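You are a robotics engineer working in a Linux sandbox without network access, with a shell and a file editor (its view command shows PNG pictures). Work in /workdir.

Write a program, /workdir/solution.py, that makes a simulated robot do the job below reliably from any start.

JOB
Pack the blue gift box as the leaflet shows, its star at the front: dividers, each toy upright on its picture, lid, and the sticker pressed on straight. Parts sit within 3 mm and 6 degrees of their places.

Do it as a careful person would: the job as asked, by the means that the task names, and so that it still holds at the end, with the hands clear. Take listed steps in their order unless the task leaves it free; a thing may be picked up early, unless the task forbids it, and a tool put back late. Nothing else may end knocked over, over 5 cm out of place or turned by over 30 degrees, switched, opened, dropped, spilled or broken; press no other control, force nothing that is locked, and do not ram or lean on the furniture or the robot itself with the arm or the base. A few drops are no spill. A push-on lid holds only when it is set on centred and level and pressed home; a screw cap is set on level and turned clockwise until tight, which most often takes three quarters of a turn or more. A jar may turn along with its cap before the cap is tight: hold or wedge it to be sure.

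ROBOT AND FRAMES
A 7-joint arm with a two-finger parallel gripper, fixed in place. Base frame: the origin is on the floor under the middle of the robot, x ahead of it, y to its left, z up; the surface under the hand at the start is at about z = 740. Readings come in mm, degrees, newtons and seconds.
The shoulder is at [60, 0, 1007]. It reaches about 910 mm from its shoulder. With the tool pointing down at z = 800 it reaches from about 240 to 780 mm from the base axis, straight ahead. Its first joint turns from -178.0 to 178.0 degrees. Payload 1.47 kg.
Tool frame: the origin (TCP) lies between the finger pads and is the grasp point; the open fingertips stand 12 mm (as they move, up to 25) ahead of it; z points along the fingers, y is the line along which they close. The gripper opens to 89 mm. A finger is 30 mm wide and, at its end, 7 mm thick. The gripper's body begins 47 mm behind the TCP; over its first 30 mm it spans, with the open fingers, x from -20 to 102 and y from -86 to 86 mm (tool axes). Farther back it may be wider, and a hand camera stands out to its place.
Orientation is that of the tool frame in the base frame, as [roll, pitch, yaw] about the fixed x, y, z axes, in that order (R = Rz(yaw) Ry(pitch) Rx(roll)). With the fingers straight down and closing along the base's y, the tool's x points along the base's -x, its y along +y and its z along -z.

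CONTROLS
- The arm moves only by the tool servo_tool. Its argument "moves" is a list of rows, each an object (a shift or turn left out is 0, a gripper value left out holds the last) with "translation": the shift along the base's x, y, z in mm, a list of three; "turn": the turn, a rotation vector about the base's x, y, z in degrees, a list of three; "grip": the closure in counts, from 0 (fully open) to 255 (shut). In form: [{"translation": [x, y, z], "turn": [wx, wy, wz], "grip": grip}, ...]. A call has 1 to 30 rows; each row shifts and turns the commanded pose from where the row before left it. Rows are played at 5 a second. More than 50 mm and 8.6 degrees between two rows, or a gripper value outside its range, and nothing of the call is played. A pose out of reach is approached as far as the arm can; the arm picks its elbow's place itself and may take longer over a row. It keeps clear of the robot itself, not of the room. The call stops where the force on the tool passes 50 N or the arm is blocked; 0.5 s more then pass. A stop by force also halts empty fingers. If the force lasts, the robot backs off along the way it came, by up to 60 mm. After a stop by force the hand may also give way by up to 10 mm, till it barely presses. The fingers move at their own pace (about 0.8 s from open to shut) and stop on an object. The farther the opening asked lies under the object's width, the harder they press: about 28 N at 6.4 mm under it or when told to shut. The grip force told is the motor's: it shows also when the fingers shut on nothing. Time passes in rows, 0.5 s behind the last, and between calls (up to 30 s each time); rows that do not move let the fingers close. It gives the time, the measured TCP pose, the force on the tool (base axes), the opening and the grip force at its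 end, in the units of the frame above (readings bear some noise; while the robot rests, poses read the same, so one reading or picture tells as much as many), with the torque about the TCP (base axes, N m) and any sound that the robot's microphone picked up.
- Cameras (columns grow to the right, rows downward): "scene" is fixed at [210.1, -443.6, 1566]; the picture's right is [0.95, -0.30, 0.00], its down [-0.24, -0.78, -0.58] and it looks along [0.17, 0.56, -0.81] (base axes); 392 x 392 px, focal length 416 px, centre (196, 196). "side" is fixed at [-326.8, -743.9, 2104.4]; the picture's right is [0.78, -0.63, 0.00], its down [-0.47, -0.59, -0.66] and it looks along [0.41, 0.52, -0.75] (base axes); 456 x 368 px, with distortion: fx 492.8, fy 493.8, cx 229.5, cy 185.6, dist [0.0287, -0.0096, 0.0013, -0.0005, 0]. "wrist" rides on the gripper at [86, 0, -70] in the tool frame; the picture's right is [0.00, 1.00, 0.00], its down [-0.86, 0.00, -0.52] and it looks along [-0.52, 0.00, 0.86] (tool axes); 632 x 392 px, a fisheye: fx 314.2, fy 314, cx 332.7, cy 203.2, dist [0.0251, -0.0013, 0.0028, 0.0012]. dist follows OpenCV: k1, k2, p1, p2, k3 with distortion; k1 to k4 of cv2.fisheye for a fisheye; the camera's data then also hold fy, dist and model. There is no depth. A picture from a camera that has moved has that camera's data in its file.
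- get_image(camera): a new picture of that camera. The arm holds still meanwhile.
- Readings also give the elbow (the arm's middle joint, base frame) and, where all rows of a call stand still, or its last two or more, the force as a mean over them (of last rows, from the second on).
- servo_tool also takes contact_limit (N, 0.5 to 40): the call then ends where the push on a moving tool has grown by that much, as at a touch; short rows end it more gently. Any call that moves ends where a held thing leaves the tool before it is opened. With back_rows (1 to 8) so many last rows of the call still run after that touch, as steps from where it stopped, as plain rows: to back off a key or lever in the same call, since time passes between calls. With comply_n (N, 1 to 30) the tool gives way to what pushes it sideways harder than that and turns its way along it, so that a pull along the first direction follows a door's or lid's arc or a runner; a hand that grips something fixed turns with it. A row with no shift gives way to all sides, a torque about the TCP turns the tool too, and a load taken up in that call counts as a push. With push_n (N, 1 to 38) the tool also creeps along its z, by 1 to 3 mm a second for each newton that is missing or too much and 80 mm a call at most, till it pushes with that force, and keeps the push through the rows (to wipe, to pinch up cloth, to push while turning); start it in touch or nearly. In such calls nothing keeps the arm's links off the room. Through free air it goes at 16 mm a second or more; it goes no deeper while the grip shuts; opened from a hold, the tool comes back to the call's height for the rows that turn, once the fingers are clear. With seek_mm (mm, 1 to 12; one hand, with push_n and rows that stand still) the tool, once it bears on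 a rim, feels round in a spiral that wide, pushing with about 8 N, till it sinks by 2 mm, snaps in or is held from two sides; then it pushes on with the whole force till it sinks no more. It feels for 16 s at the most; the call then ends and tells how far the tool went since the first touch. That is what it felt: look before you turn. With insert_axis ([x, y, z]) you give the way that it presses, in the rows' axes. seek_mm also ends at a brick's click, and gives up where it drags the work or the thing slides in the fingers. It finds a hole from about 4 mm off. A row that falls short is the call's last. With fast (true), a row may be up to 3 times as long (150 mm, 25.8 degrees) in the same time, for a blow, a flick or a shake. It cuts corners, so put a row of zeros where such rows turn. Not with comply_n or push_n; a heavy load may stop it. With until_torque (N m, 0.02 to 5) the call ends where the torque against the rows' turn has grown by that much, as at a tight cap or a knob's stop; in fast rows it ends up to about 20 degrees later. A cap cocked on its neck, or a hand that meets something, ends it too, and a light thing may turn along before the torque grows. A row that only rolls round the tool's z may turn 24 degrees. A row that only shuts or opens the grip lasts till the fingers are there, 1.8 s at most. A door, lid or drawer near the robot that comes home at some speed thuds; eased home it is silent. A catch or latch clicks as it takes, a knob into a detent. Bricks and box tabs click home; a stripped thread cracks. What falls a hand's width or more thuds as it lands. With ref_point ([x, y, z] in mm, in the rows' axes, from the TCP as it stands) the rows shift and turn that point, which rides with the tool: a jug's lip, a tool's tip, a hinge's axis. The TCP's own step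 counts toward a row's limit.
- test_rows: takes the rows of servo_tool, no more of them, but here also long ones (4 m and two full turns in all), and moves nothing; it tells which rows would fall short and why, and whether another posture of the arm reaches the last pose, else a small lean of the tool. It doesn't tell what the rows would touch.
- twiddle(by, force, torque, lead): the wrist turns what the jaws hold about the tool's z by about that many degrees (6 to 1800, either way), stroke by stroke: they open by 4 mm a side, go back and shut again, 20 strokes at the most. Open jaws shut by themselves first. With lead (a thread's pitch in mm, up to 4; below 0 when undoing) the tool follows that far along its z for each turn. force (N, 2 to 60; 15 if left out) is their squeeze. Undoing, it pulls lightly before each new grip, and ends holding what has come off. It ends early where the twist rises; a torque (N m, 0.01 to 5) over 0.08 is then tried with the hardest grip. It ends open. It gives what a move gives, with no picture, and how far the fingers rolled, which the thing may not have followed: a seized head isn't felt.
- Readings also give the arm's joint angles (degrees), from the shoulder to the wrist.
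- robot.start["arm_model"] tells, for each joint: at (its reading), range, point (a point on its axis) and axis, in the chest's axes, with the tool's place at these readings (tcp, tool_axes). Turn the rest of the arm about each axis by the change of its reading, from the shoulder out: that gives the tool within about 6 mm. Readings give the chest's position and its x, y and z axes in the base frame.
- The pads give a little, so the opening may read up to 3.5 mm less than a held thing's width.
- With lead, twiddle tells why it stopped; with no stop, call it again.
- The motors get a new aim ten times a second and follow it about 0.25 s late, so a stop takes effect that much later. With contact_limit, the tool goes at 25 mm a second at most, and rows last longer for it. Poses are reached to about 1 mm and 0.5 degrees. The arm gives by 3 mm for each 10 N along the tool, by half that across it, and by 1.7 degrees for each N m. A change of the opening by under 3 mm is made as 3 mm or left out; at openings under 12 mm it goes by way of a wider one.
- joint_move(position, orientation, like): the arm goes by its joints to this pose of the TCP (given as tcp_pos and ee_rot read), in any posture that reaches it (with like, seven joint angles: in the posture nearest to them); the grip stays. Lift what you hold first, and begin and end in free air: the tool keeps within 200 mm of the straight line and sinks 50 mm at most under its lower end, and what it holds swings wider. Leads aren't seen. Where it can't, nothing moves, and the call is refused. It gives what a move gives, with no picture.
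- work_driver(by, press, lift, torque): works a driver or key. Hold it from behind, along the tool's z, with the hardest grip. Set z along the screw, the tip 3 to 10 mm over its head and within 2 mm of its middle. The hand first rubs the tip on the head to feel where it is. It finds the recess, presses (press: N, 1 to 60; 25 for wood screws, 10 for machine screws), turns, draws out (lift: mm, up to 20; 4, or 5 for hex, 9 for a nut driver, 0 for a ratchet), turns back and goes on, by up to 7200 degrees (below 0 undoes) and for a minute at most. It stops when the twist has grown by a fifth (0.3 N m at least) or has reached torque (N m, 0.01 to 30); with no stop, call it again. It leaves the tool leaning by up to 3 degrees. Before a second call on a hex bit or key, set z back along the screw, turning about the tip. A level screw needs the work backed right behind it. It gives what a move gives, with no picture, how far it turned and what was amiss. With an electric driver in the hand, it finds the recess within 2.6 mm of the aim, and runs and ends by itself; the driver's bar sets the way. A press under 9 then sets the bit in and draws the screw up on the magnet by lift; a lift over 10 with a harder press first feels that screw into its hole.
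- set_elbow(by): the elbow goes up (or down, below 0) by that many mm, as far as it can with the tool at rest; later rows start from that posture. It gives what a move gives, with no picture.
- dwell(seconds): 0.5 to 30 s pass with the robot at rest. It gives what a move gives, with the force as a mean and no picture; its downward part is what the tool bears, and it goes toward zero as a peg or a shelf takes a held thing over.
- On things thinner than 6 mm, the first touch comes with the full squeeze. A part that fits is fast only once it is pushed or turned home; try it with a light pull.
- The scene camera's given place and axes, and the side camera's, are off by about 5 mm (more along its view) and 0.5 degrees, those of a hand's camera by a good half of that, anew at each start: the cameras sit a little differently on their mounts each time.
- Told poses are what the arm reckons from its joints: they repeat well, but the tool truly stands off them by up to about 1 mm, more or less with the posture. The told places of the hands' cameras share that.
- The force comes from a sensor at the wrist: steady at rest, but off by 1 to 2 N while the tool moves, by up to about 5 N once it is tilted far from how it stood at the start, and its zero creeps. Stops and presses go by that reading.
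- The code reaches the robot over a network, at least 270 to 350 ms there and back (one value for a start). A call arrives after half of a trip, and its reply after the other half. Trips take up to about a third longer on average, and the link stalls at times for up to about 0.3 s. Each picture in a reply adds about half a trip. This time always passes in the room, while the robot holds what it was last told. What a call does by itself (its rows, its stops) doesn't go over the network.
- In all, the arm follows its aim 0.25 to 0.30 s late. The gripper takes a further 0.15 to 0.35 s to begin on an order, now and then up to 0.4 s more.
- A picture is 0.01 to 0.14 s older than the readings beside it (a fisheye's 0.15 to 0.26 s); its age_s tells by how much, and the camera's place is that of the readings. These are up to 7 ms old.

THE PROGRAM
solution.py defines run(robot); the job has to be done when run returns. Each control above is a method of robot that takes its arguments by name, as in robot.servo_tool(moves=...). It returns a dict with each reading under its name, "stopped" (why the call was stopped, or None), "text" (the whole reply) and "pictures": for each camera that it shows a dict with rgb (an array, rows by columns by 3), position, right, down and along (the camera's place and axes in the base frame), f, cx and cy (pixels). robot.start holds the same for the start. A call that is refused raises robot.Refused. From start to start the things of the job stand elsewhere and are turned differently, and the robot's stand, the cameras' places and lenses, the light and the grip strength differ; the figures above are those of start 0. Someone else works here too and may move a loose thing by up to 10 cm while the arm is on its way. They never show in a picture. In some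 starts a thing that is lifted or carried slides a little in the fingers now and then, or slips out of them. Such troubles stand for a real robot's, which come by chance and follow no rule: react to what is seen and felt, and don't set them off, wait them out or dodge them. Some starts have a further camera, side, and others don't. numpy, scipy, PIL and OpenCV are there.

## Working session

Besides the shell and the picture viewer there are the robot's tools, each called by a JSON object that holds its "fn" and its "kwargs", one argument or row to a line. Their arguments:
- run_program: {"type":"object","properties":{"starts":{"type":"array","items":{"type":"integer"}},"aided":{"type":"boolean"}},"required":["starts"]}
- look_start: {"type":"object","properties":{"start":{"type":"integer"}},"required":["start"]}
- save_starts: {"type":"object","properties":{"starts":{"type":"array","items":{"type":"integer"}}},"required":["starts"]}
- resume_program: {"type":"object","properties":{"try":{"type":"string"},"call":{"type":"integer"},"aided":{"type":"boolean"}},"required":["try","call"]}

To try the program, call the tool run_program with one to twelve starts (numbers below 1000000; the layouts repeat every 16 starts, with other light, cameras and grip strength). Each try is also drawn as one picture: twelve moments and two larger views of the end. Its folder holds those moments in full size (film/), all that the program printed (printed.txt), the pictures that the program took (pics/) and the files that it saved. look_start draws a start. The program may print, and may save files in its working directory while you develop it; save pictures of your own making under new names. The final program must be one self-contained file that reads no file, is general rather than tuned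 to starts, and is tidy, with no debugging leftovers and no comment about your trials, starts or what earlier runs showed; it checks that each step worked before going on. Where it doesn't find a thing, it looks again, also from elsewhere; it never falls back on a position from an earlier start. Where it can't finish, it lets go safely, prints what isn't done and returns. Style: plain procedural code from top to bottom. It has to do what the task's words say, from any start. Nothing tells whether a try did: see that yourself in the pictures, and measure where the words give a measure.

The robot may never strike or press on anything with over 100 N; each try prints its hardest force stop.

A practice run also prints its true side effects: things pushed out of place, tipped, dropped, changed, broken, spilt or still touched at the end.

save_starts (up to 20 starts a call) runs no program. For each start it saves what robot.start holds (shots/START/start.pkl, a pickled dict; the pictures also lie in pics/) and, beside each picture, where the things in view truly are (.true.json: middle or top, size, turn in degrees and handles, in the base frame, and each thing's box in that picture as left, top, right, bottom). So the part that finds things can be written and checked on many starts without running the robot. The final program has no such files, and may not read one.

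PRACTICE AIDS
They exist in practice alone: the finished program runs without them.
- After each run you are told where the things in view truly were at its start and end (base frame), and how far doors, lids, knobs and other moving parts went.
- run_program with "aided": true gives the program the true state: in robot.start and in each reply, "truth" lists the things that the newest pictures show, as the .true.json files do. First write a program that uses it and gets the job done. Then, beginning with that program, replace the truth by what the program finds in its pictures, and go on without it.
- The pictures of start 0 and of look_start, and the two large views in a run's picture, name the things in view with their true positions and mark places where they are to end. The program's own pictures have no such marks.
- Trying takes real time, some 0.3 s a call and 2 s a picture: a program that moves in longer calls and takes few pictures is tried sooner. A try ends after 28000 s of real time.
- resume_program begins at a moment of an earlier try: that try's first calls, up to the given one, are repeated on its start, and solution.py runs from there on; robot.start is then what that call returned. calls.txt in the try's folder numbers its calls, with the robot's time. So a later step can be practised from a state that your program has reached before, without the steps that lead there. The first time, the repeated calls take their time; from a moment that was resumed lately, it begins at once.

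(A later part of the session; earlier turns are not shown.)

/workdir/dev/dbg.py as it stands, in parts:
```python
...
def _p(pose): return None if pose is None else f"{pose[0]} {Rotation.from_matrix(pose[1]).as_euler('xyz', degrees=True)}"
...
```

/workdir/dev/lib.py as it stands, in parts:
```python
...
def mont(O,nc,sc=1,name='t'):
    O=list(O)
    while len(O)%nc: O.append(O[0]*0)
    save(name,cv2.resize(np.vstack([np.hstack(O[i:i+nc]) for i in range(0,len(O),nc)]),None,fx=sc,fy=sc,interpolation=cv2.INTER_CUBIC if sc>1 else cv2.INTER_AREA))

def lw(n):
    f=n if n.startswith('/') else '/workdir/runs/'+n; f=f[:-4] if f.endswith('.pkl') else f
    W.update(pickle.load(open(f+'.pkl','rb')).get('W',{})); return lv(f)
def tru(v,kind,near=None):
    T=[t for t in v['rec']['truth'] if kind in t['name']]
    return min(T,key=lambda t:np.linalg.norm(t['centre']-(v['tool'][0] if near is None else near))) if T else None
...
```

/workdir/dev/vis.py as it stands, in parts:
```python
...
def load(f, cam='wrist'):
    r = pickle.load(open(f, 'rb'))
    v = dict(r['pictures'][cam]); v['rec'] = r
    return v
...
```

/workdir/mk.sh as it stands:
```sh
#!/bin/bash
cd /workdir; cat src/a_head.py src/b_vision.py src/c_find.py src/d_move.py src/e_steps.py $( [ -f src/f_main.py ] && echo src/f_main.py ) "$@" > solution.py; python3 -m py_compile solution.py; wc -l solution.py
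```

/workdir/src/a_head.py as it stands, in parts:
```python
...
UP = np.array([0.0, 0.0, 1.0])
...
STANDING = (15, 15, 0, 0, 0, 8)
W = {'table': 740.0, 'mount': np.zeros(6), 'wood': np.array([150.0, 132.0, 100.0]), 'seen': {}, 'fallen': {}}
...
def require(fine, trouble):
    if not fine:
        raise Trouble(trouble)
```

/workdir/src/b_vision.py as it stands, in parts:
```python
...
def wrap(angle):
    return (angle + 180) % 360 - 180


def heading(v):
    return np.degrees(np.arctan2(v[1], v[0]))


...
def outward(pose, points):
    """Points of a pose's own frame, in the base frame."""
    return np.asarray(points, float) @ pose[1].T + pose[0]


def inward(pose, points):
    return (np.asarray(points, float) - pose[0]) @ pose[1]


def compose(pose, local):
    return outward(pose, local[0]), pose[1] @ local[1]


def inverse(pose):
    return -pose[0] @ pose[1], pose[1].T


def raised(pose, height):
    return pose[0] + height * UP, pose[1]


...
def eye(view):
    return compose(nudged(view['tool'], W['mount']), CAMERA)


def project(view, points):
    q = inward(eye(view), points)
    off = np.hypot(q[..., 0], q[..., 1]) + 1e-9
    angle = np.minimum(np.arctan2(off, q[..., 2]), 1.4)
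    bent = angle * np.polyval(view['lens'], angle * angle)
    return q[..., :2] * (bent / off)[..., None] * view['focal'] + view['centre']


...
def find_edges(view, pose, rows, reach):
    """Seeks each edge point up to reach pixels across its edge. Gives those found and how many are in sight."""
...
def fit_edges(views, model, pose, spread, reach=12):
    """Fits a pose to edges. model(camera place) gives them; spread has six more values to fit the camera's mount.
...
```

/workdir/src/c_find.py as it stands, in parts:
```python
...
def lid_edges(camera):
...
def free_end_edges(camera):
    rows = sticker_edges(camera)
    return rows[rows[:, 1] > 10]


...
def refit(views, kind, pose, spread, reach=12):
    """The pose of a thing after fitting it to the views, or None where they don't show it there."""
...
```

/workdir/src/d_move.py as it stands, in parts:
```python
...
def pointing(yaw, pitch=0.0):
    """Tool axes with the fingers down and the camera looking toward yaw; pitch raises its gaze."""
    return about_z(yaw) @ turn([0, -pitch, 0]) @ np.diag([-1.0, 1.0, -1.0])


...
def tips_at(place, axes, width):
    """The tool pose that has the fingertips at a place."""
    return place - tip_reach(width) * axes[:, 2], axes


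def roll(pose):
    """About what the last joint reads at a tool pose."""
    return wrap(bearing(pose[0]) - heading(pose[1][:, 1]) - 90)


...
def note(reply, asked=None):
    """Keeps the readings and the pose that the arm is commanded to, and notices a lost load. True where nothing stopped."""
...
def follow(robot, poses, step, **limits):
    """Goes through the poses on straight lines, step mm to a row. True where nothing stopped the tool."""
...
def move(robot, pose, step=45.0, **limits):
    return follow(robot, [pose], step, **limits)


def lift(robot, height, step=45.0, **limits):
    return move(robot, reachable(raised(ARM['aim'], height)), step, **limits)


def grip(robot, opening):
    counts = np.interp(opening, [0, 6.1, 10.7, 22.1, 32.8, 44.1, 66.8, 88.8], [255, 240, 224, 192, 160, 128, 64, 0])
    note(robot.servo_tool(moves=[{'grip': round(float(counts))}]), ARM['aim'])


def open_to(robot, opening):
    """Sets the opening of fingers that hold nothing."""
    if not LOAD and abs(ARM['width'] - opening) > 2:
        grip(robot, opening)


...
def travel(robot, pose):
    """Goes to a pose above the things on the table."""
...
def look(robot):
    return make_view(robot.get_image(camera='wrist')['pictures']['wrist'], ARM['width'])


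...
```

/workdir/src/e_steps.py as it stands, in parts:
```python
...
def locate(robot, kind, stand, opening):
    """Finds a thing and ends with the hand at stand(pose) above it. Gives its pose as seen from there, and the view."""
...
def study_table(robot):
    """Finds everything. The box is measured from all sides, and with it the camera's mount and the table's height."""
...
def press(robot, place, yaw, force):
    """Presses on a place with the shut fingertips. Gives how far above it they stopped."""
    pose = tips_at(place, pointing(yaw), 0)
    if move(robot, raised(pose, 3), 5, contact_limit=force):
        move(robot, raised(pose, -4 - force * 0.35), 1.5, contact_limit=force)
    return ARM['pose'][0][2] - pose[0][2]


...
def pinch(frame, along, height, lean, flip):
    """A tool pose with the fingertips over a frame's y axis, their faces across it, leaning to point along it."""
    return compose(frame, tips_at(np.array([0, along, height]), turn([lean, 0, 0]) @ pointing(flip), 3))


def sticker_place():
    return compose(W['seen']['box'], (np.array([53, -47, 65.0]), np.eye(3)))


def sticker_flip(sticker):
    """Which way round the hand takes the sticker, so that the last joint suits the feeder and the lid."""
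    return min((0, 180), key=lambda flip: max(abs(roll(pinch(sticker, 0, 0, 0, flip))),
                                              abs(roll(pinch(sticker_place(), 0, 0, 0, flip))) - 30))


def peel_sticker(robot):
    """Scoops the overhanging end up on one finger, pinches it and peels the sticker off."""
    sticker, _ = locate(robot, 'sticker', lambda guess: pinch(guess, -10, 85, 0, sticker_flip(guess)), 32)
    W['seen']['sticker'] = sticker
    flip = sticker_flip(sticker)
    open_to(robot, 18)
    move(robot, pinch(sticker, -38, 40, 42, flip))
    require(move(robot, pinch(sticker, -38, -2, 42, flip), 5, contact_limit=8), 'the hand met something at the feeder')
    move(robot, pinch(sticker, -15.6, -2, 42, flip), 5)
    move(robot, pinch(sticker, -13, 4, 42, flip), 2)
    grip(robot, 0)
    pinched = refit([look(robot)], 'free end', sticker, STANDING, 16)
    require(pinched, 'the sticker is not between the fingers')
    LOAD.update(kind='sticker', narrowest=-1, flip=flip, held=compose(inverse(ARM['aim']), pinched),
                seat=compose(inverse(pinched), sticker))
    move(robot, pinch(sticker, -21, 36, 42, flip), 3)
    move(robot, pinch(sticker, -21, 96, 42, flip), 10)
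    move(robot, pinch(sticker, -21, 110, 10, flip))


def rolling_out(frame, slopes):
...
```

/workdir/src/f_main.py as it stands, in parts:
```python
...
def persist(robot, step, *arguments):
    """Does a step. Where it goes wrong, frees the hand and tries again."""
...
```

View /workdir/v/t.png

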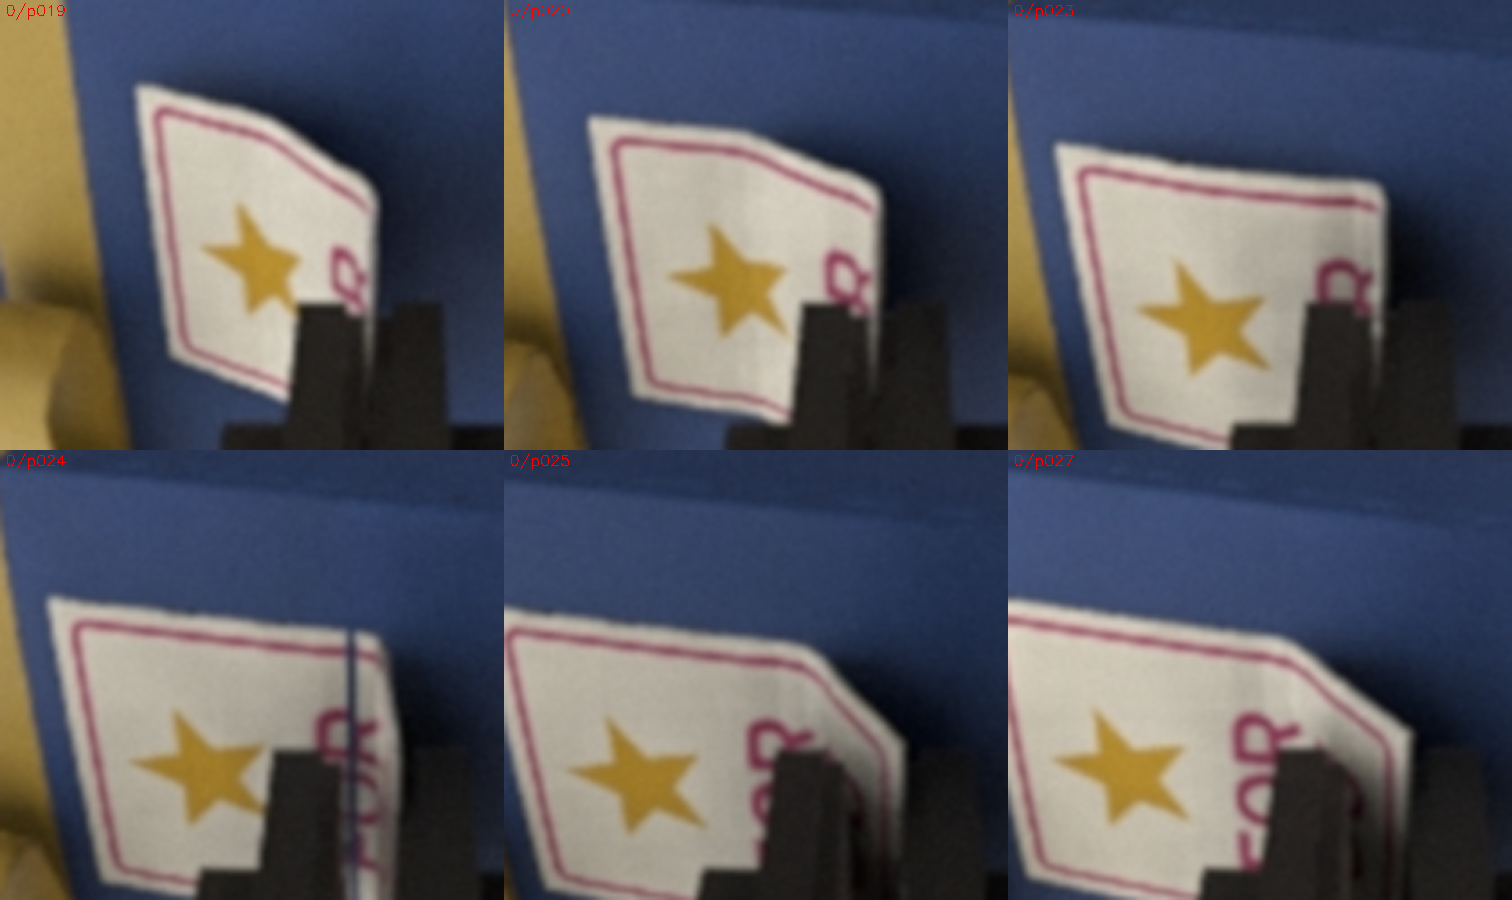

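```bash
cd /workdir; python3 - <<'E'
s=open('src/e_steps.py').read()
i=s.index('def sticker_place():')
s=s[:i]+'''def sticker_place():
    return compose(W['seen']['lid'], (np.array([53, -47, 22.2]), np.eye(3)))


def sticker_flip(sticker):
    """Which way round the hand takes the sticker, so that the last joint suits the feeder and the lid."""
    return min((0, 180), key=lambda flip: max(abs(roll(pinch(sticker, 0, 0, 0, flip))),
                                              abs(roll(pinch(sticker_place(), 0, 0, 0, flip))) - 30))


def peel_sticker(robot):
    """Scoops the overhanging end up on one finger, pinches it and peels the sticker off. Gives the hand's flip."""
    sticker, _ = locate(robot, 'sticker', lambda guess: pinch(guess, -10, 85, 0, sticker_flip(guess)), 32)
    W['seen']['sticker'] = sticker
    flip = sticker_flip(sticker)
    open_to(robot, 18)
    move(robot, pinch(sticker, -38, 40, 42, flip))
    require(move(robot, pinch(sticker, -38, -2, 42, flip), 5, contact_limit=8), 'the hand met something at the feeder')
    follow(robot, [pinch(sticker, -15.6, -2, 42, flip), pinch(sticker, -13, 4, 42, flip)], 2)
    grip(robot, 0)
    move(robot, pinch(sticker, -21, 36, 42, flip), 3)
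    follow(robot, [pinch(sticker, -21, 96, 42, flip), pinch(sticker, -21, 110, 10, flip)], 10)
    return flip


def rolling_out(frame, flip):
    """Tool poses that lay the hanging sticker down while its free edge stays in place."""
    slopes = np.radians([(80, 80), (65, 70), (45, 58), (20, 41), (0, 28), (0, 0)])
    return [pinch(frame, 26.6 - 18.7 * np.cos(pair).sum(), 8.5 + 18.7 * np.sin(pair).sum(), 10, flip) for pair in slopes]
'''
open('src/e_steps.py','w').write(s)
s=open('src/c_find.py').read()
s=s.replace("return rows[rows[:, 1] > 10]","return rows[rows[:, 1] > 0]")
open('src/c_find.py','w').write(s)
E
cat > dev/x1.py <<'E'


def _st(robot, tag, kind='free end'):
    v = look(robot)
    l = refit([v], 'lid', W['seen']['lid'], STANDING, 16); ql = _N['q']
    d = l and inward(W['seen']['lid'], l[0])[:2]
    if l: W['seen']['lid'] = l
    T = sticker_place()
    t = [t for t in _N['truth'] if 'sticker' in t['name']]; b = [t for t in _N['truth'] if 'lid' in t['name']]
    p = refit([v], kind, T, STANDING, 16)
    print(tag, f"p{_N['pic']-1:03d}", 'true', t and b and (T[1].T @ (np.array(t[0]['centre']) - b[0]['centre']) - [53, -47, 0], int(wrap(t[0]['yaw'] - heading(T[1][:, 0])).round()), t[0]['foot_top_z']), 'fit', p and _p(compose(inverse(T), p)), round(_N['q'], 2), 'lid', d, round(ql, 2))
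def run(robot):
    note(robot.start)
    study_table(robot)
    persist(robot, close_lid)
    flip = peel_sticker(robot)
    print('flip', flip)
    travel(robot, raised(rolling_out(sticker_place(), flip)[0], 30)); _st(robot, 'hover')
    frame = sticker_place()
    path = rolling_out(frame, flip)
    move(robot, raised(path[0], 4), 10)
    follow(robot, path, 2, contact_limit=4); _st(robot, 'flat')
    grip(robot, 18); _st(robot, 'open')
    follow(robot, [pinch(frame, -15, 3, 0, flip), pinch(frame, -16, -8, 0, flip)], 1.5, contact_limit=8); _st(robot, 'down')
    grip(robot, 40); _st(robot, 'wide')
    lift(robot, 30, 5); _st(robot, 'up', 'sticker')
    open_to(robot, 0)
    frame = sticker_place()
    for y in (19, 0, -19):
        for x in (-8, 8):
            spot = outward(frame, (x, y, 0)); yaw = heading(frame[1][:, 0]) + flip
            move(robot, tips_at(spot + 12 * UP, pointing(yaw), 0))
            h = press(robot, spot, yaw, 12); print(round(h, 1), end=' ')
            lift(robot, 12 - h)
    lift(robot, 80); open_to(robot, 60)
    _st(robot, 'end', 'sticker')
E
./mk.sh dev/x1.py dev/dbg.py
```

```text
1224 solution.py
```

{"fn": "run_program", "kwargs": {
  "starts": [0,2,5],
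  "aided": true
}}

```text
start 0: the program ran to its end; ended at 207 s after 116 calls; force stops 0; side effects: none; picture: runs/028_start0/film.png
truly, at the start (base frame, mm): toy gift box middle [479.0, 163.0, 771.0], turned -89.0 degrees; long divider middle [356.0, 451.0, 763.0], turned -77.0 degrees; short divider middle [323.0, 444.0, 763.0], turned -77.0 degrees; long divider middle [423.0, 466.0, 763.0], turned -77.0 degrees; short divider middle [390.0, 459.0, 763.0], turned -77.0 degrees; wooden skittle middle [333.0, -241.0, 766.0], turned -172.0 degrees; wooden tree middle [415.0, -26.0, 766.0], turned -120.0 degrees; wooden rocket middle [562.0, -111.0, 766.0], turned -168.0 degrees; wooden bell middle [590.0, 23.0, 766.0], turned 13.0 degrees; wooden lighthouse middle [356.0, 197.0, 766.0], turned 69.0 degrees; wooden toadstool middle [279.0, 25.0, 766.0], turned -101.0 degrees; wooden drum middle [290.0, 252.0, 763.0], turned -27.0 degrees; wooden cupcake middle [349.0, 280.0, 766.0], turned -160.0 degrees; wooden tower middle [391.0, -210.0, 766.0], turned -69.0 degrees; ribboned lid middle [547.0, 405.0, 762.0], turned -90.0 degrees; gift sticker middle [610.0, -116.0, 816.0], turned -96.0 degrees
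truly, at the end (base frame, mm): toy gift box middle [479.0, 163.0, 771.0], turned -89.0 degrees; long divider middle [356.0, 451.0, 763.0], turned -77.0 degrees; short divider middle [323.0, 444.0, 763.0], turned -77.0 degrees; long divider middle [423.0, 466.0, 763.0], turned -77.0 degrees; short divider middle [390.0, 459.0, 763.0], turned -77.0 degrees; wooden skittle middle [333.0, -241.0, 766.0], turned -172.0 degrees; wooden tree middle [415.0, -26.0, 766.0], turned -120.0 degrees; wooden rocket middle [562.0, -111.0, 766.0], turned -168.0 degrees; wooden bell middle [590.0, 23.0, 766.0], turned 13.0 degrees; wooden lighthouse middle [356.0, 197.0, 766.0], turned 69.0 degrees; wooden toadstool middle [279.0, 25.0, 766.0], turned -101.0 degrees; wooden drum middle [290.0, 252.0, 763.0], turned -27.0 degrees; wooden cupcake middle [349.0, 280.0, 766.0], turned -160.0 degrees; wooden tower middle [391.0, -210.0, 766.0], turned -69.0 degrees; ribboned lid middle [479.0, 163.0, 806.0], turned -89.0 degrees; gift sticker middle [433.0, 110.0, 805.0], turned -89.0 degrees
flip 180
hover p016 true (array([-0.4, 22. , 58. ]), 0, [836.0, 892.0]) fit None 0.12 lid [-0.1  0.5] 0.83
flat p017 true (array([0.2, 8.3, 8. ]), 1, [805.0, 825.0]) fit [-0.9  0.5  0. ] [0.  0.  1.4] 0.76 lid [-2.   0.6] 0.55
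open p018 true (array([0.5, 4.6, 7. ]), 2, [806.0, 822.0]) fit [-1.3  0.2  0. ] [0.  0.  1.3] 0.97 lid [ 0.4 -0.3] 0.52
down p019 true (array([-0.3,  3.7,  6. ]), 1, [805.0, 820.0]) fit [1.2 0.  0. ] [0.  0.  0.4] 0.94 lid [ 0.8 -0.8] 0.58
wide p020 true (array([-0.6, -0.7, -1. ]), 0, [805.0, 806.0]) fit [0.9 0.4 0. ] [0. 0. 0.] 1.0 lid [ 0.4 -0.7] 0.57
up p021 true (array([-0.6, -0.7, -1. ]), 0, [805.0, 806.0]) fit [ 0.4 -0.4  0. ] [0.  0.  0.2] 0.58 lid [ 0.5 -0.2] 0.8
0.0 -0.1 -0.3 -0.1 -0.2 -0.3 end p022 true (array([-0.7,  0.2, -1. ]), 0, [805.0, 805.0]) fit [0.1 0.2 0. ] [0.  0.  0.1] 0.65 lid [-0.4  1.2] 0.85
cpu 16 pics 23

start 2: the program ran to its end; ended at 205 s after 117 calls; force stops 0; side effects: none; picture: runs/028_start2/film.png
truly, at the start (base frame, mm): toy gift box middle [251.0, 545.0, 771.0], turned -51.0 degrees; long divider middle [14.0, 604.0, 763.0], turned -48.0 degrees; short divider middle [-11.0, 582.0, 763.0], turned -48.0 degrees; long divider middle [65.0, 650.0, 763.0], turned -48.0 degrees; short divider middle [39.0, 627.0, 763.0], turned -48.0 degrees; wooden skittle middle [481.0, 356.0, 766.0], turned 91.0 degrees; wooden tree middle [306.0, 380.0, 766.0], turned -129.0 degrees; wooden rocket middle [424.0, 163.0, 766.0], turned -35.0 degrees; wooden bell middle [421.0, 558.0, 766.0], turned -173.0 degrees; wooden lighthouse middle [311.0, 671.0, 766.0], turned -41.0 degrees; wooden toadstool middle [479.0, 261.0, 766.0], turned 160.0 degrees; wooden drum middle [376.0, 477.0, 763.0], turned -106.0 degrees; wooden cupcake middle [340.0, 301.0, 766.0], turned 135.0 degrees; wooden tower middle [510.0, 153.0, 766.0], turned 159.0 degrees; ribboned lid middle [153.0, 749.0, 762.0], turned -48.0 degrees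; gift sticker middle [517.0, 441.0, 816.0], turned -75.0 degrees
truly, at the end (base frame, mm): toy gift box middle [252.0, 548.0, 771.0], turned -51.0 degrees; long divider middle [14.0, 604.0, 763.0], turned -48.0 degrees; short divider middle [-11.0, 582.0, 763.0], turned -48.0 degrees; long divider middle [65.0, 650.0, 763.0], turned -48.0 degrees; short divider middle [39.0, 627.0, 763.0], turned -48.0 degrees; wooden skittle middle [481.0, 356.0, 766.0], turned 91.0 degrees; wooden tree middle [306.0, 380.0, 766.0], turned -129.0 degrees; wooden rocket middle [424.0, 163.0, 766.0], turned -35.0 degrees; wooden bell middle [421.0, 558.0, 766.0], turned -173.0 degrees; wooden lighthouse middle [311.0, 671.0, 766.0], turned -41.0 degrees; wooden toadstool middle [479.0, 261.0, 766.0], turned 160.0 degrees; wooden drum middle [376.0, 477.0, 763.0], turned -106.0 degrees; wooden cupcake middle [340.0, 301.0, 766.0], turned 135.0 degrees; wooden tower middle [510.0, 153.0, 766.0], turned 159.0 degrees; ribboned lid middle [253.0, 548.0, 806.0], turned -51.0 degrees; gift sticker middle [251.0, 476.0, 805.0], turned -51.0 degrees
flip 0
hover p016 true (array([ 2.3, 21.5, 58. ]), 0, [836.0, 892.0]) fit None 0.17 lid [-0.1  1. ] 0.99
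flat p017 true (array([2.1, 7. , 9. ]), 0, [806.0, 825.0]) fit [ 2.6 -1.7  0. ] [ 0.   0.  -0.3] 0.83 lid [0.5 0.3] 0.91
open p018 true (array([2.5, 4.3, 7. ]), 0, [806.0, 822.0]) fit None 0.35 lid [ 0.3 -0.9] 0.82
down p019 true (array([2.7, 3. , 6. ]), 0, [805.0, 819.0]) fit [2.1 1.1 0. ] [ 0.   0.  -0.1] 1.0 lid [-0.5 -0.3] 0.98
wide p020 true (array([ 1.5, -0.1, -1. ]), 0, [805.0, 806.0]) fit [2.  1.1 0. ] [ 0.   0.  -0.6] 1.0 lid [0.2 0.4] 0.97
up p021 true (array([ 1.5, -0.1, -1. ]), 0, [805.0, 806.0]) fit [2.1 0.6 0. ] [ 0.   0.  -0.3] 1.0 lid [ 0.  -0.3] 0.99
0.4 0.7 0.5 0.5 0.7 0.4 end p022 true (array([ 1.4, -0.2, -1. ]), 0, [805.0, 805.0]) fit [2.3 0.7 0. ] [0. 0. 0.] 1.0 lid [-1.5  2.4] 0.99
cpu 16 pics 23

start 5: the program ran to its end; ended at 210 s after 119 calls; force stops 1, the hardest at 54 N; side effects: none; picture: runs/028_start5/film.png
truly, at the start (base frame, mm): toy gift box middle [467.0, 298.0, 771.0], turned 27.0 degrees; long divider middle [336.0, 545.0, 763.0], turned -82.0 degrees; short divider middle [303.0, 541.0, 763.0], turned -82.0 degrees; long divider middle [404.0, 555.0, 763.0], turned -82.0 degrees; short divider middle [370.0, 550.0, 763.0], turned -82.0 degrees; wooden skittle middle [311.0, 49.0, 766.0], turned -20.0 degrees; wooden tree middle [563.0, 131.0, 766.0], turned 25.0 degrees; wooden rocket middle [424.0, -237.0, 766.0], turned 57.0 degrees; wooden bell middle [440.0, -128.0, 766.0], turned 49.0 degrees; wooden lighthouse middle [408.0, -48.0, 766.0], turned -63.0 degrees; wooden toadstool middle [353.0, -79.0, 766.0], turned 5.0 degrees; wooden drum middle [401.0, 49.0, 763.0], turned 157.0 degrees; wooden cupcake middle [302.0, 319.0, 766.0], turned 172.0 degrees; wooden tower middle [611.0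, -121.0, 766.0], turned -111.0 degrees; ribboned lid middle [550.0, 531.0, 762.0], turned 85.0 degrees; gift sticker middle [509.0, 1.0, 816.0], turned -77.0 degrees
truly, at the end (base frame, mm): toy gift box middle [469.0, 302.0, 771.0], turned 27.0 degrees; long divider middle [336.0, 545.0, 763.0], turned -82.0 degrees; short divider middle [303.0, 541.0, 763.0], turned -82.0 degrees; long divider middle [404.0, 555.0, 763.0], turned -82.0 degrees; short divider middle [370.0, 550.0, 763.0], turned -82.0 degrees; wooden skittle middle [311.0, 49.0, 766.0], turned -20.0 degrees; wooden tree middle [563.0, 131.0, 766.0], turned 25.0 degrees; wooden rocket middle [424.0, -237.0, 766.0], turned 57.0 degrees; wooden bell middle [440.0, -128.0, 766.0], turned 49.0 degrees; wooden lighthouse middle [408.0, -48.0, 766.0], turned -63.0 degrees; wooden toadstool middle [353.0, -79.0, 766.0], turned 5.0 degrees; wooden drum middle [401.0, 49.0, 763.0], turned 157.0 degrees; wooden cupcake middle [302.0, 319.0, 766.0], turned 172.0 degrees; wooden tower middle [611.0, -121.0, 766.0], turned -111.0 degrees; ribboned lid middle [469.0, 302.0, 806.0], turned 26.0 degrees; gift sticker middle [399.0, 319.0, 805.0], turned -153.0 degrees
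flip 0
hover p016 true (array([ 2.5, 23.8, 57. ]), 1, [835.0, 890.0]) fit None 0.12 lid [-1.6 -1. ] 0.98
flat p017 true (array([1.8, 7.2, 8. ]), 0, [805.0, 825.0]) fit [2.4 1.4 0. ] [0.  0.  0.4] 0.84 lid [ 0.2 -0.5] 0.9
open p018 true (array([2., 3., 7.]), 0, [805.0, 823.0]) fit [2.2 1.2 0. ] [0.  0.  0.4] 1.0 lid [ 0.1 -1. ] 0.97
down p019 true (array([1.7, 2.3, 6. ]), 0, [805.0, 819.0]) fit [2.4 1.3 0. ] [0.  0.  0.4] 0.94 lid [-1.3  0.4] 0.88
wide p020 true (array([ 1.6,  0.1, -1. ]), 0, [805.0, 806.0]) fit [2.3 1.2 0. ] [0.  0.  0.1] 1.0 lid [0.  0.1] 0.91
up p021 true (array([ 1.6,  0. , -1. ]), 0, [805.0, 806.0]) fit [2.1 0.3 0. ] [0.  0.  0.2] 0.8 lid [ 0.2 -0.1] 0.98
1.6 1.9 1.6 1.6 1.8 1.7 end p022 true (array([ 1.8,  0.3, -1. ]), 0, [805.0, 806.0]) fit [2.2 0.7 0. ] [0.  0.  0.3] 1.0 lid [-1.8 -1. ] 0.99
cpu 16 pics 23
```

```bash
cd /workdir; grep -n "close_lid\|lid_seated\|press<\|sink\|  press" runs/028_start5/log.txt | sed -E 's/ q \[[^]]*\]//; s/ +/ /g' | cut -c1-170 | sed -n 8,34p; for r in 0 2 5; do grep "refit sticker" runs/028_start$r/log.txt | head -2| sed -E 's/ +/ /g'; grep "peel_sticker" runs/028_start$r/log.txt | sed -E 's/ +/ /g'| tail -7; done
```

```text
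70: #53 96s move<sink<close_lid [466.0, 297.5, 844.1] F [0.1, -0.1, -1.8] w 19.4 STOP 9: the force on the tool changed by
71: sink 9.0
72: #54 97s grip<let_go<close_lid [466.0, 297.6, 845.3] F [0.0, 0.0, 0.4] w 35.3
75: #57 102s grip<open_to<lid_seated [466.3, 296.9, 922.7] F [0.0, -0.3, 0.1] w 0.0
76: #58 103s move<travel<lid_seated [467.9, 298.0, 881.2] F [-0.2, 0.3, 0.0] w 0.0
77: #59 105s move<press<lid_seated [468.8, 298.8, 851.8] F [0.4, 0.4, 3.6] w 0.0
78: #60 108s move<press<lid_seated [468.9, 299.1, 848.2] F [0.3, 0.2, 3.1] w 0.0 STOP 12: the force on the tool changed b
79: press 2.2
80: #61 110s move<lift<lid_seated [467.8, 297.7, 880.3] F [-0.1, 0.0, 0.0] w 0.0
81: #62 112s move<press<lid_seated [466.6, 297.9, 848.4] F [0.2, 0.2, 1.1] w 0.0
82: #63 116s move<press<lid_seated [469.7, 300.1, 847.9] F [-0.8, -0.8, 5.3] w 0.0 STOP 14: the force on the tool passed it
83: press 1.9
84: #64 117s move<lift<lid_seated [469.5, 299.7, 880.1] F [0.0, 0.0, -0.1] w 0.0
85: lid_seated True
130: press 1.6
135: press 1.9
140: press 1.6
145: press 1.6
150: press 1.8
155: press 1.7
 refit sticker [ 609.3 -116.2 815.9] [ 0. 0. -96.3] d [-0.8 0.3 0. ] q 0.59 TRUE [610.0, -116.0, 816.0] -96.0 tilt 0
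 refit sticker [430.9 108.9 805.6] [ 0. 0. -89.1] d [ 0.4 -0.4 0. ] q 0.58 TRUE [431.0, 110.0, 805.0] -89.0 tilt 0
 #67 119s grip<open_to<peel_sticker [599.6, -115.8, 925.7] F [-0.3, -0.5, 0.0] w 18.1 q [-9, 17, -2, 101, 1, 61, 83]
 #68 122s move<peel_sticker [554.7, -109.8, 873.3] F [1.4, 0.0, 1.0] w 18.1 q [-76, 14, 69, 149, 27, -19, 53]
 #69 125s move<peel_sticker [555.0, -110.2, 831.6] F [1.4, -0.1, 0.9] w 18.1 q [-64, 24, 57, 149, 28, -29, 48]
 #70 129s peel_sticker [579.3, -112.7, 837.6] F [-0.8, -0.5, 1.2] w 18.1 q [-58, 24, 53, 143, 31, -25, 46]
 #71 131s grip<peel_sticker [580.4, -112.7, 837.6] F [1.3, -0.3, 1.4] w 0.4 q [-58, 24, 53, 143, 31, -25, 46]
 #72 134s move<peel_sticker [572.7, -111.4, 869.2] F [1.3, -0.1, 0.7] w 0.4 q [-66, 16, 60, 145, 30, -19, 50]
 #73 137s peel_sticker [584.7, -112.7, 949.6] F [0.1, -0.3, 0.2] w 0.4 q [-145, -10, 130, 114, 12, 49, 75]
 refit sticker [516.9 441.1 815.1] [ 0. 0. -75.3] d [0.1 0.9 0. ] q 1.00 TRUE [517.0, 441.0, 816.0] -75.0 tilt 0
 refit sticker [250.2 473.5 804.8] [ 0. 0. -51.1] d [2.1 0.6 0. ] q 1.00 TRUE [250.0, 473.0, 805.0] -51.0 tilt 0
 #68 117s grip<open_to<peel_sticker [506.4, 438.5, 925.1] F [0.0, 0.2, 0.2] w 17.9 q [43, 32, 1, 78, 0, 68, -57]
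 #69 120s move<peel_sticker [464.0, 427.6, 873.2] F [0.8, -1.0, 0.2] w 17.9 q [72, 18, -25, 122, -69, 16, 9]
 #70 122s move<peel_sticker [464.0, 427.7, 830.5] F [-0.1, -1.0, 0.3] w 17.9 q [73, 24, -27, 120, -78, 12, 21]
 #71 126s peel_sticker [487.0, 433.9, 836.3] F [-1.6, -3.0, 0.6] w 17.9 q [69, 26, -25, 117, -73, 12, 14]
 #72 128s grip<peel_sticker [488.5, 433.8, 837.1] F [0.0, -1.2, 0.5] w 0.4 q [70, 26, -26, 116, -74, 12, 15]
 #73 131s move<peel_sticker [480.4, 432.7, 868.7] F [0.7, -1.1, 0.4] w 0.4 q [69, 20, -23, 119, -69, 15, 8]
 #74 135s peel_sticker [492.5, 434.9, 948.9] F [0.0, 0.0, 0.3] w 0.4 q [49, 22, -3, 93, -4, 56, -55]
 refit sticker [509.5 0.4 814.1] [ 0. 0. -76.3] d [-0.5 -0.4 0. ] q 0.82 TRUE [509.0, 1.0, 816.0] -77.0 tilt 0
 refit sticker [398.5 318.1 803.8] [ 0. 0. -152.8] d [2.1 0.3 0. ] q 0.80 TRUE [398.0, 317.0, 805.0] -153.0 tilt 0
 #70 126s grip<open_to<peel_sticker [500.6, -2.1, 923.7] F [0.0, -0.1, 0.4] w 17.9 q [12, -2, -12, 127, 0, 55, -102]
 #71 129s move<peel_sticker [456.3, -11.9, 871.7] F [-0.2, -1.2, 0.9] w 17.9 q [52, -25, -57, 171, 16, -18, -131]
 #72 131s move<peel_sticker [456.2, -12.6, 829.7] F [-0.2, -0.8, 1.2] w 17.9 q [83, -25, -91, 171, 9, -30, -131]
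 #73 135s peel_sticker [479.7, -6.7, 835.7] F [-2.3, -2.2, 1.3] w 18.2 q [89, -23, -94, 166, 11, -28, -130]
 #74 137s grip<peel_sticker [479.9, -6.6, 835.8] F [0.0, -0.9, 1.1] w 0.4 q [89, -23, -94, 166, 11, -28, -130]
 #75 140s move<peel_sticker [472.3, -8.9, 867.6] F [0.1, -0.8, 1.1] w 0.4 q [61, -22, -66, 168, 13, -19, -128]
 #76 143s peel_sticker [484.2, -6.4, 948.0] F [-0.2, 0.1, 0.3] w 0.4 q [1, -14, -3, 137, 2, 46, -106]
```

View /workdir/runs/028_start5/film.png

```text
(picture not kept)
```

```bash
cd /workdir/dev; cat > t9.py <<'E'
from lib import *
O=[]
for n in sys.argv[1:]:
    v=lw(n); t=tru(v,'lid'); lid=W['seen']['lid']
    p,q,_=fit_edges([v],lid_edges,lid,STANDING,16)
    rows=lid_edges(inward(p,eye(v)[0]))
    pts,pix,nor,ins=find_edges(v,p,rows,3)
    im=cv2.resize(v['raw'],None,fx=2,fy=2,interpolation=cv2.INTER_CUBIC)
    for a in project(v,outward(p,rows[:,:3])): cv2.circle(im,tuple(np.int32(a*2+1)),1,(255,0,0),-1)
    e=((project(v,outward(p,pts))-pix)*nor).sum(1)
    for a,ee in zip(pix,e): cv2.circle(im,tuple(np.int32(a*2+1)),2,(0,255,0) if abs(ee)<1.2 else (255,255,0),-1)
    print(n,p[0],heading(p[1][:,0]).round(1),round(q,2),t['centre'],t['yaw'])
    O.append(im[100:784,200:1064])
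mont(O,2,0.85)
E
python3 t9.py 028_start0/p016 028_start0/p017 028_start2/p017 028_start0/p022
```

```text
028_start0/p016 [479.12 163.01 783.4 ] -88.9 0.83 [479.0, 163.0, 806.0] -89.0
028_start0/p017 [479.67 165.01 783.4 ] -90.3 0.55 [479.0, 163.0, 807.0] -89.0
028_start2/p017 [252.12 546.2  782.57] -50.7 0.91 [252.0, 547.0, 807.0] -51.0
028_start0/p022 [478.8  163.31 783.4 ] -89.1 0.85 [479.0, 163.0, 806.0] -89.0
```

View /workdir/v/t.png

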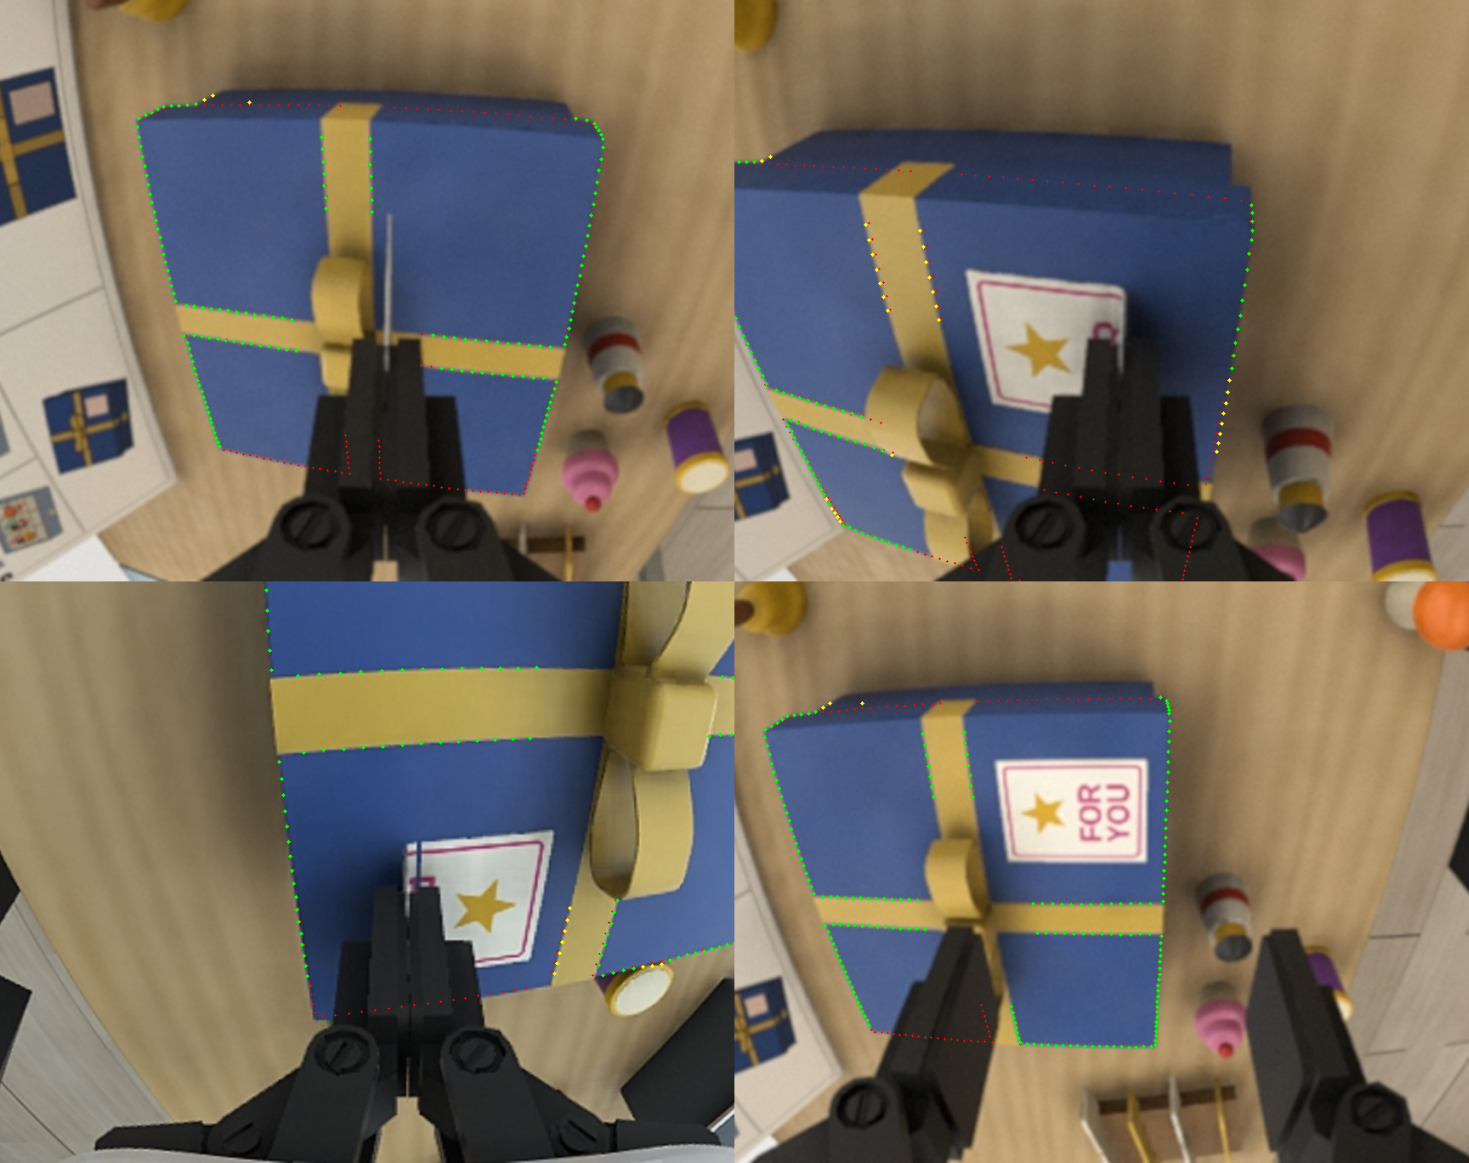

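```bash
cd /workdir/dev; cat > t10.py <<'E'
from lib import *
for r in sys.argv[1:]:
  for k in range(15,23):
    v=pickle.load(open(f'/workdir/runs/{r}/p{k:03d}.pkl','rb'))
    print(r,k,v['contact_force'] if 'contact_force' in v else '',[(t['name'][-4:],t['centre'],t['yaw'],t['tilt'],t['foot_top_z']) for t in v['truth'] if 'lid' in t['name'] or 'box' in t['name']])
E
python3 t10.py 028_start0 028_start2; tail -60 ../runs/028_start0/log.txt | head -32 | sed -E 's/ q \[[^]]*\]//; s/ +/ /g' | grep '^ #' | cut -c1-170
```

```text
028_start0 15  [(' box', [479.0, 163.0, 771.0], -89.0, 0, [740.0, 802.0]), (' lid', [479.0, 163.0, 806.0], -89.0, 0, [784.0, 829.0])]
028_start0 16  [(' box', [479.0, 163.0, 771.0], -89.0, 0, [740.0, 802.0]), (' lid', [479.0, 163.0, 806.0], -89.0, 0, [784.0, 829.0])]
028_start0 17  [(' box', [479.0, 163.0, 771.0], -89.0, 0, [740.0, 802.0]), (' lid', [479.0, 163.0, 807.0], -89.0, 0, [784.0, 830.0])]
028_start0 18  [(' box', [478.0, 163.0, 771.0], -89.0, 0, [740.0, 802.0]), (' lid', [478.0, 163.0, 807.0], -89.0, 0, [784.0, 830.0])]
028_start0 19  [(' box', [478.0, 163.0, 771.0], -89.0, 0, [740.0, 802.0]), (' lid', [478.0, 163.0, 806.0], -89.0, 0, [784.0, 829.0])]
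028_start0 20  [(' box', [478.0, 163.0, 771.0], -89.0, 0, [740.0, 802.0]), (' lid', [478.0, 163.0, 806.0], -89.0, 0, [784.0, 829.0])]
028_start0 21  [(' box', [478.0, 163.0, 771.0], -89.0, 0, [740.0, 802.0]), (' lid', [478.0, 163.0, 806.0], -89.0, 0, [784.0, 829.0])]
028_start0 22  [(' box', [479.0, 163.0, 771.0], -89.0, 0, [740.0, 802.0]), (' lid', [479.0, 163.0, 806.0], -89.0, 0, [784.0, 829.0])]
028_start2 15  [(' box', [251.0, 547.0, 771.0], -51.0, 0, [740.0, 802.0]), (' lid', [251.0, 547.0, 806.0], -51.0, 0, [784.0, 829.0])]
028_start2 16  [(' box', [251.0, 547.0, 771.0], -51.0, 0, [740.0, 802.0]), (' lid', [251.0, 547.0, 806.0], -51.0, 0, [784.0, 829.0])]
028_start2 17  [(' box', [252.0, 547.0, 771.0], -51.0, 0, [740.0, 802.0]), (' lid', [252.0, 547.0, 807.0], -51.0, 1, [784.0, 831.0])]
028_start2 18  [(' box', [251.0, 546.0, 771.0], -51.0, 0, [740.0, 802.0]), (' lid', [251.0, 546.0, 807.0], -51.0, 1, [784.0, 831.0])]
028_start2 19  [(' box', [251.0, 546.0, 771.0], -51.0, 0, [740.0, 802.0]), (' lid', [251.0, 546.0, 806.0], -51.0, 0, [784.0, 829.0])]
028_start2 20  [(' box', [251.0, 545.0, 771.0], -51.0, 0, [740.0, 802.0]), (' lid', [252.0, 545.0, 806.0], -51.0, 0, [784.0, 829.0])]
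028_start2 21  [(' box', [251.0, 545.0, 771.0], -51.0, 0, [740.0, 802.0]), (' lid', [252.0, 545.0, 806.0], -51.0, 0, [784.0, 829.0])]
028_start2 22  [(' box', [252.0, 548.0, 771.0], -51.0, 0, [740.0, 802.0]), (' lid', [253.0, 548.0, 806.0], -51.0, 0, [784.0, 829.0])]
 #77 145s move [448.8, 109.0, 878.7] F [0.3, -0.2, 0.5] w 0.4
 #78 152s [419.1, 108.8, 842.0] F [0.5, 0.0, 0.2] w 0.4
 #79 153s [417.1, 109.1, 838.2] F [0.4, -0.5, 0.4] w 0.4
 #81 156s grip [417.6, 109.3, 838.5] F [0.2, -0.5, 0.2] w 18.1
 #83 159s [418.8, 109.4, 830.9] F [-0.5, -1.0, 2.4] w 18.1 STOP 11: the force on the tool changed b
 #85 162s grip [417.6, 109.9, 830.6] F [-0.2, -0.2, 0.0] w 39.9
 #87 165s move<lift [417.7, 109.6, 860.8] F [-0.2, -0.3, 0.3] w 39.9
 #89 167s grip<open_to [417.6, 109.6, 860.6] F [-0.1, -0.4, 0.2] w 0.0
 #90 168s move [448.7, 117.1, 840.6] F [-0.3, -0.1, 0.1] w 0.0
 #91 170s move<press [449.3, 117.7, 832.6] F [0.0, -0.3, 0.0] w 0.0
 #92 172s move<press [449.6, 117.6, 830.0] F [-1.3, -0.5, 1.9] w 0.0 STOP 7: the force on the tool changed by
 #93 173s move<lift [448.9, 117.6, 841.3] F [-0.2, -0.3, 0.2] w 0.0
 #94 174s move [449.5, 101.6, 841.7] F [-0.3, -0.1, 0.3] w 0.0
 #95 176s move<press [450.1, 101.6, 832.5] F [-0.1, -0.1, 0.1] w 0.0
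```

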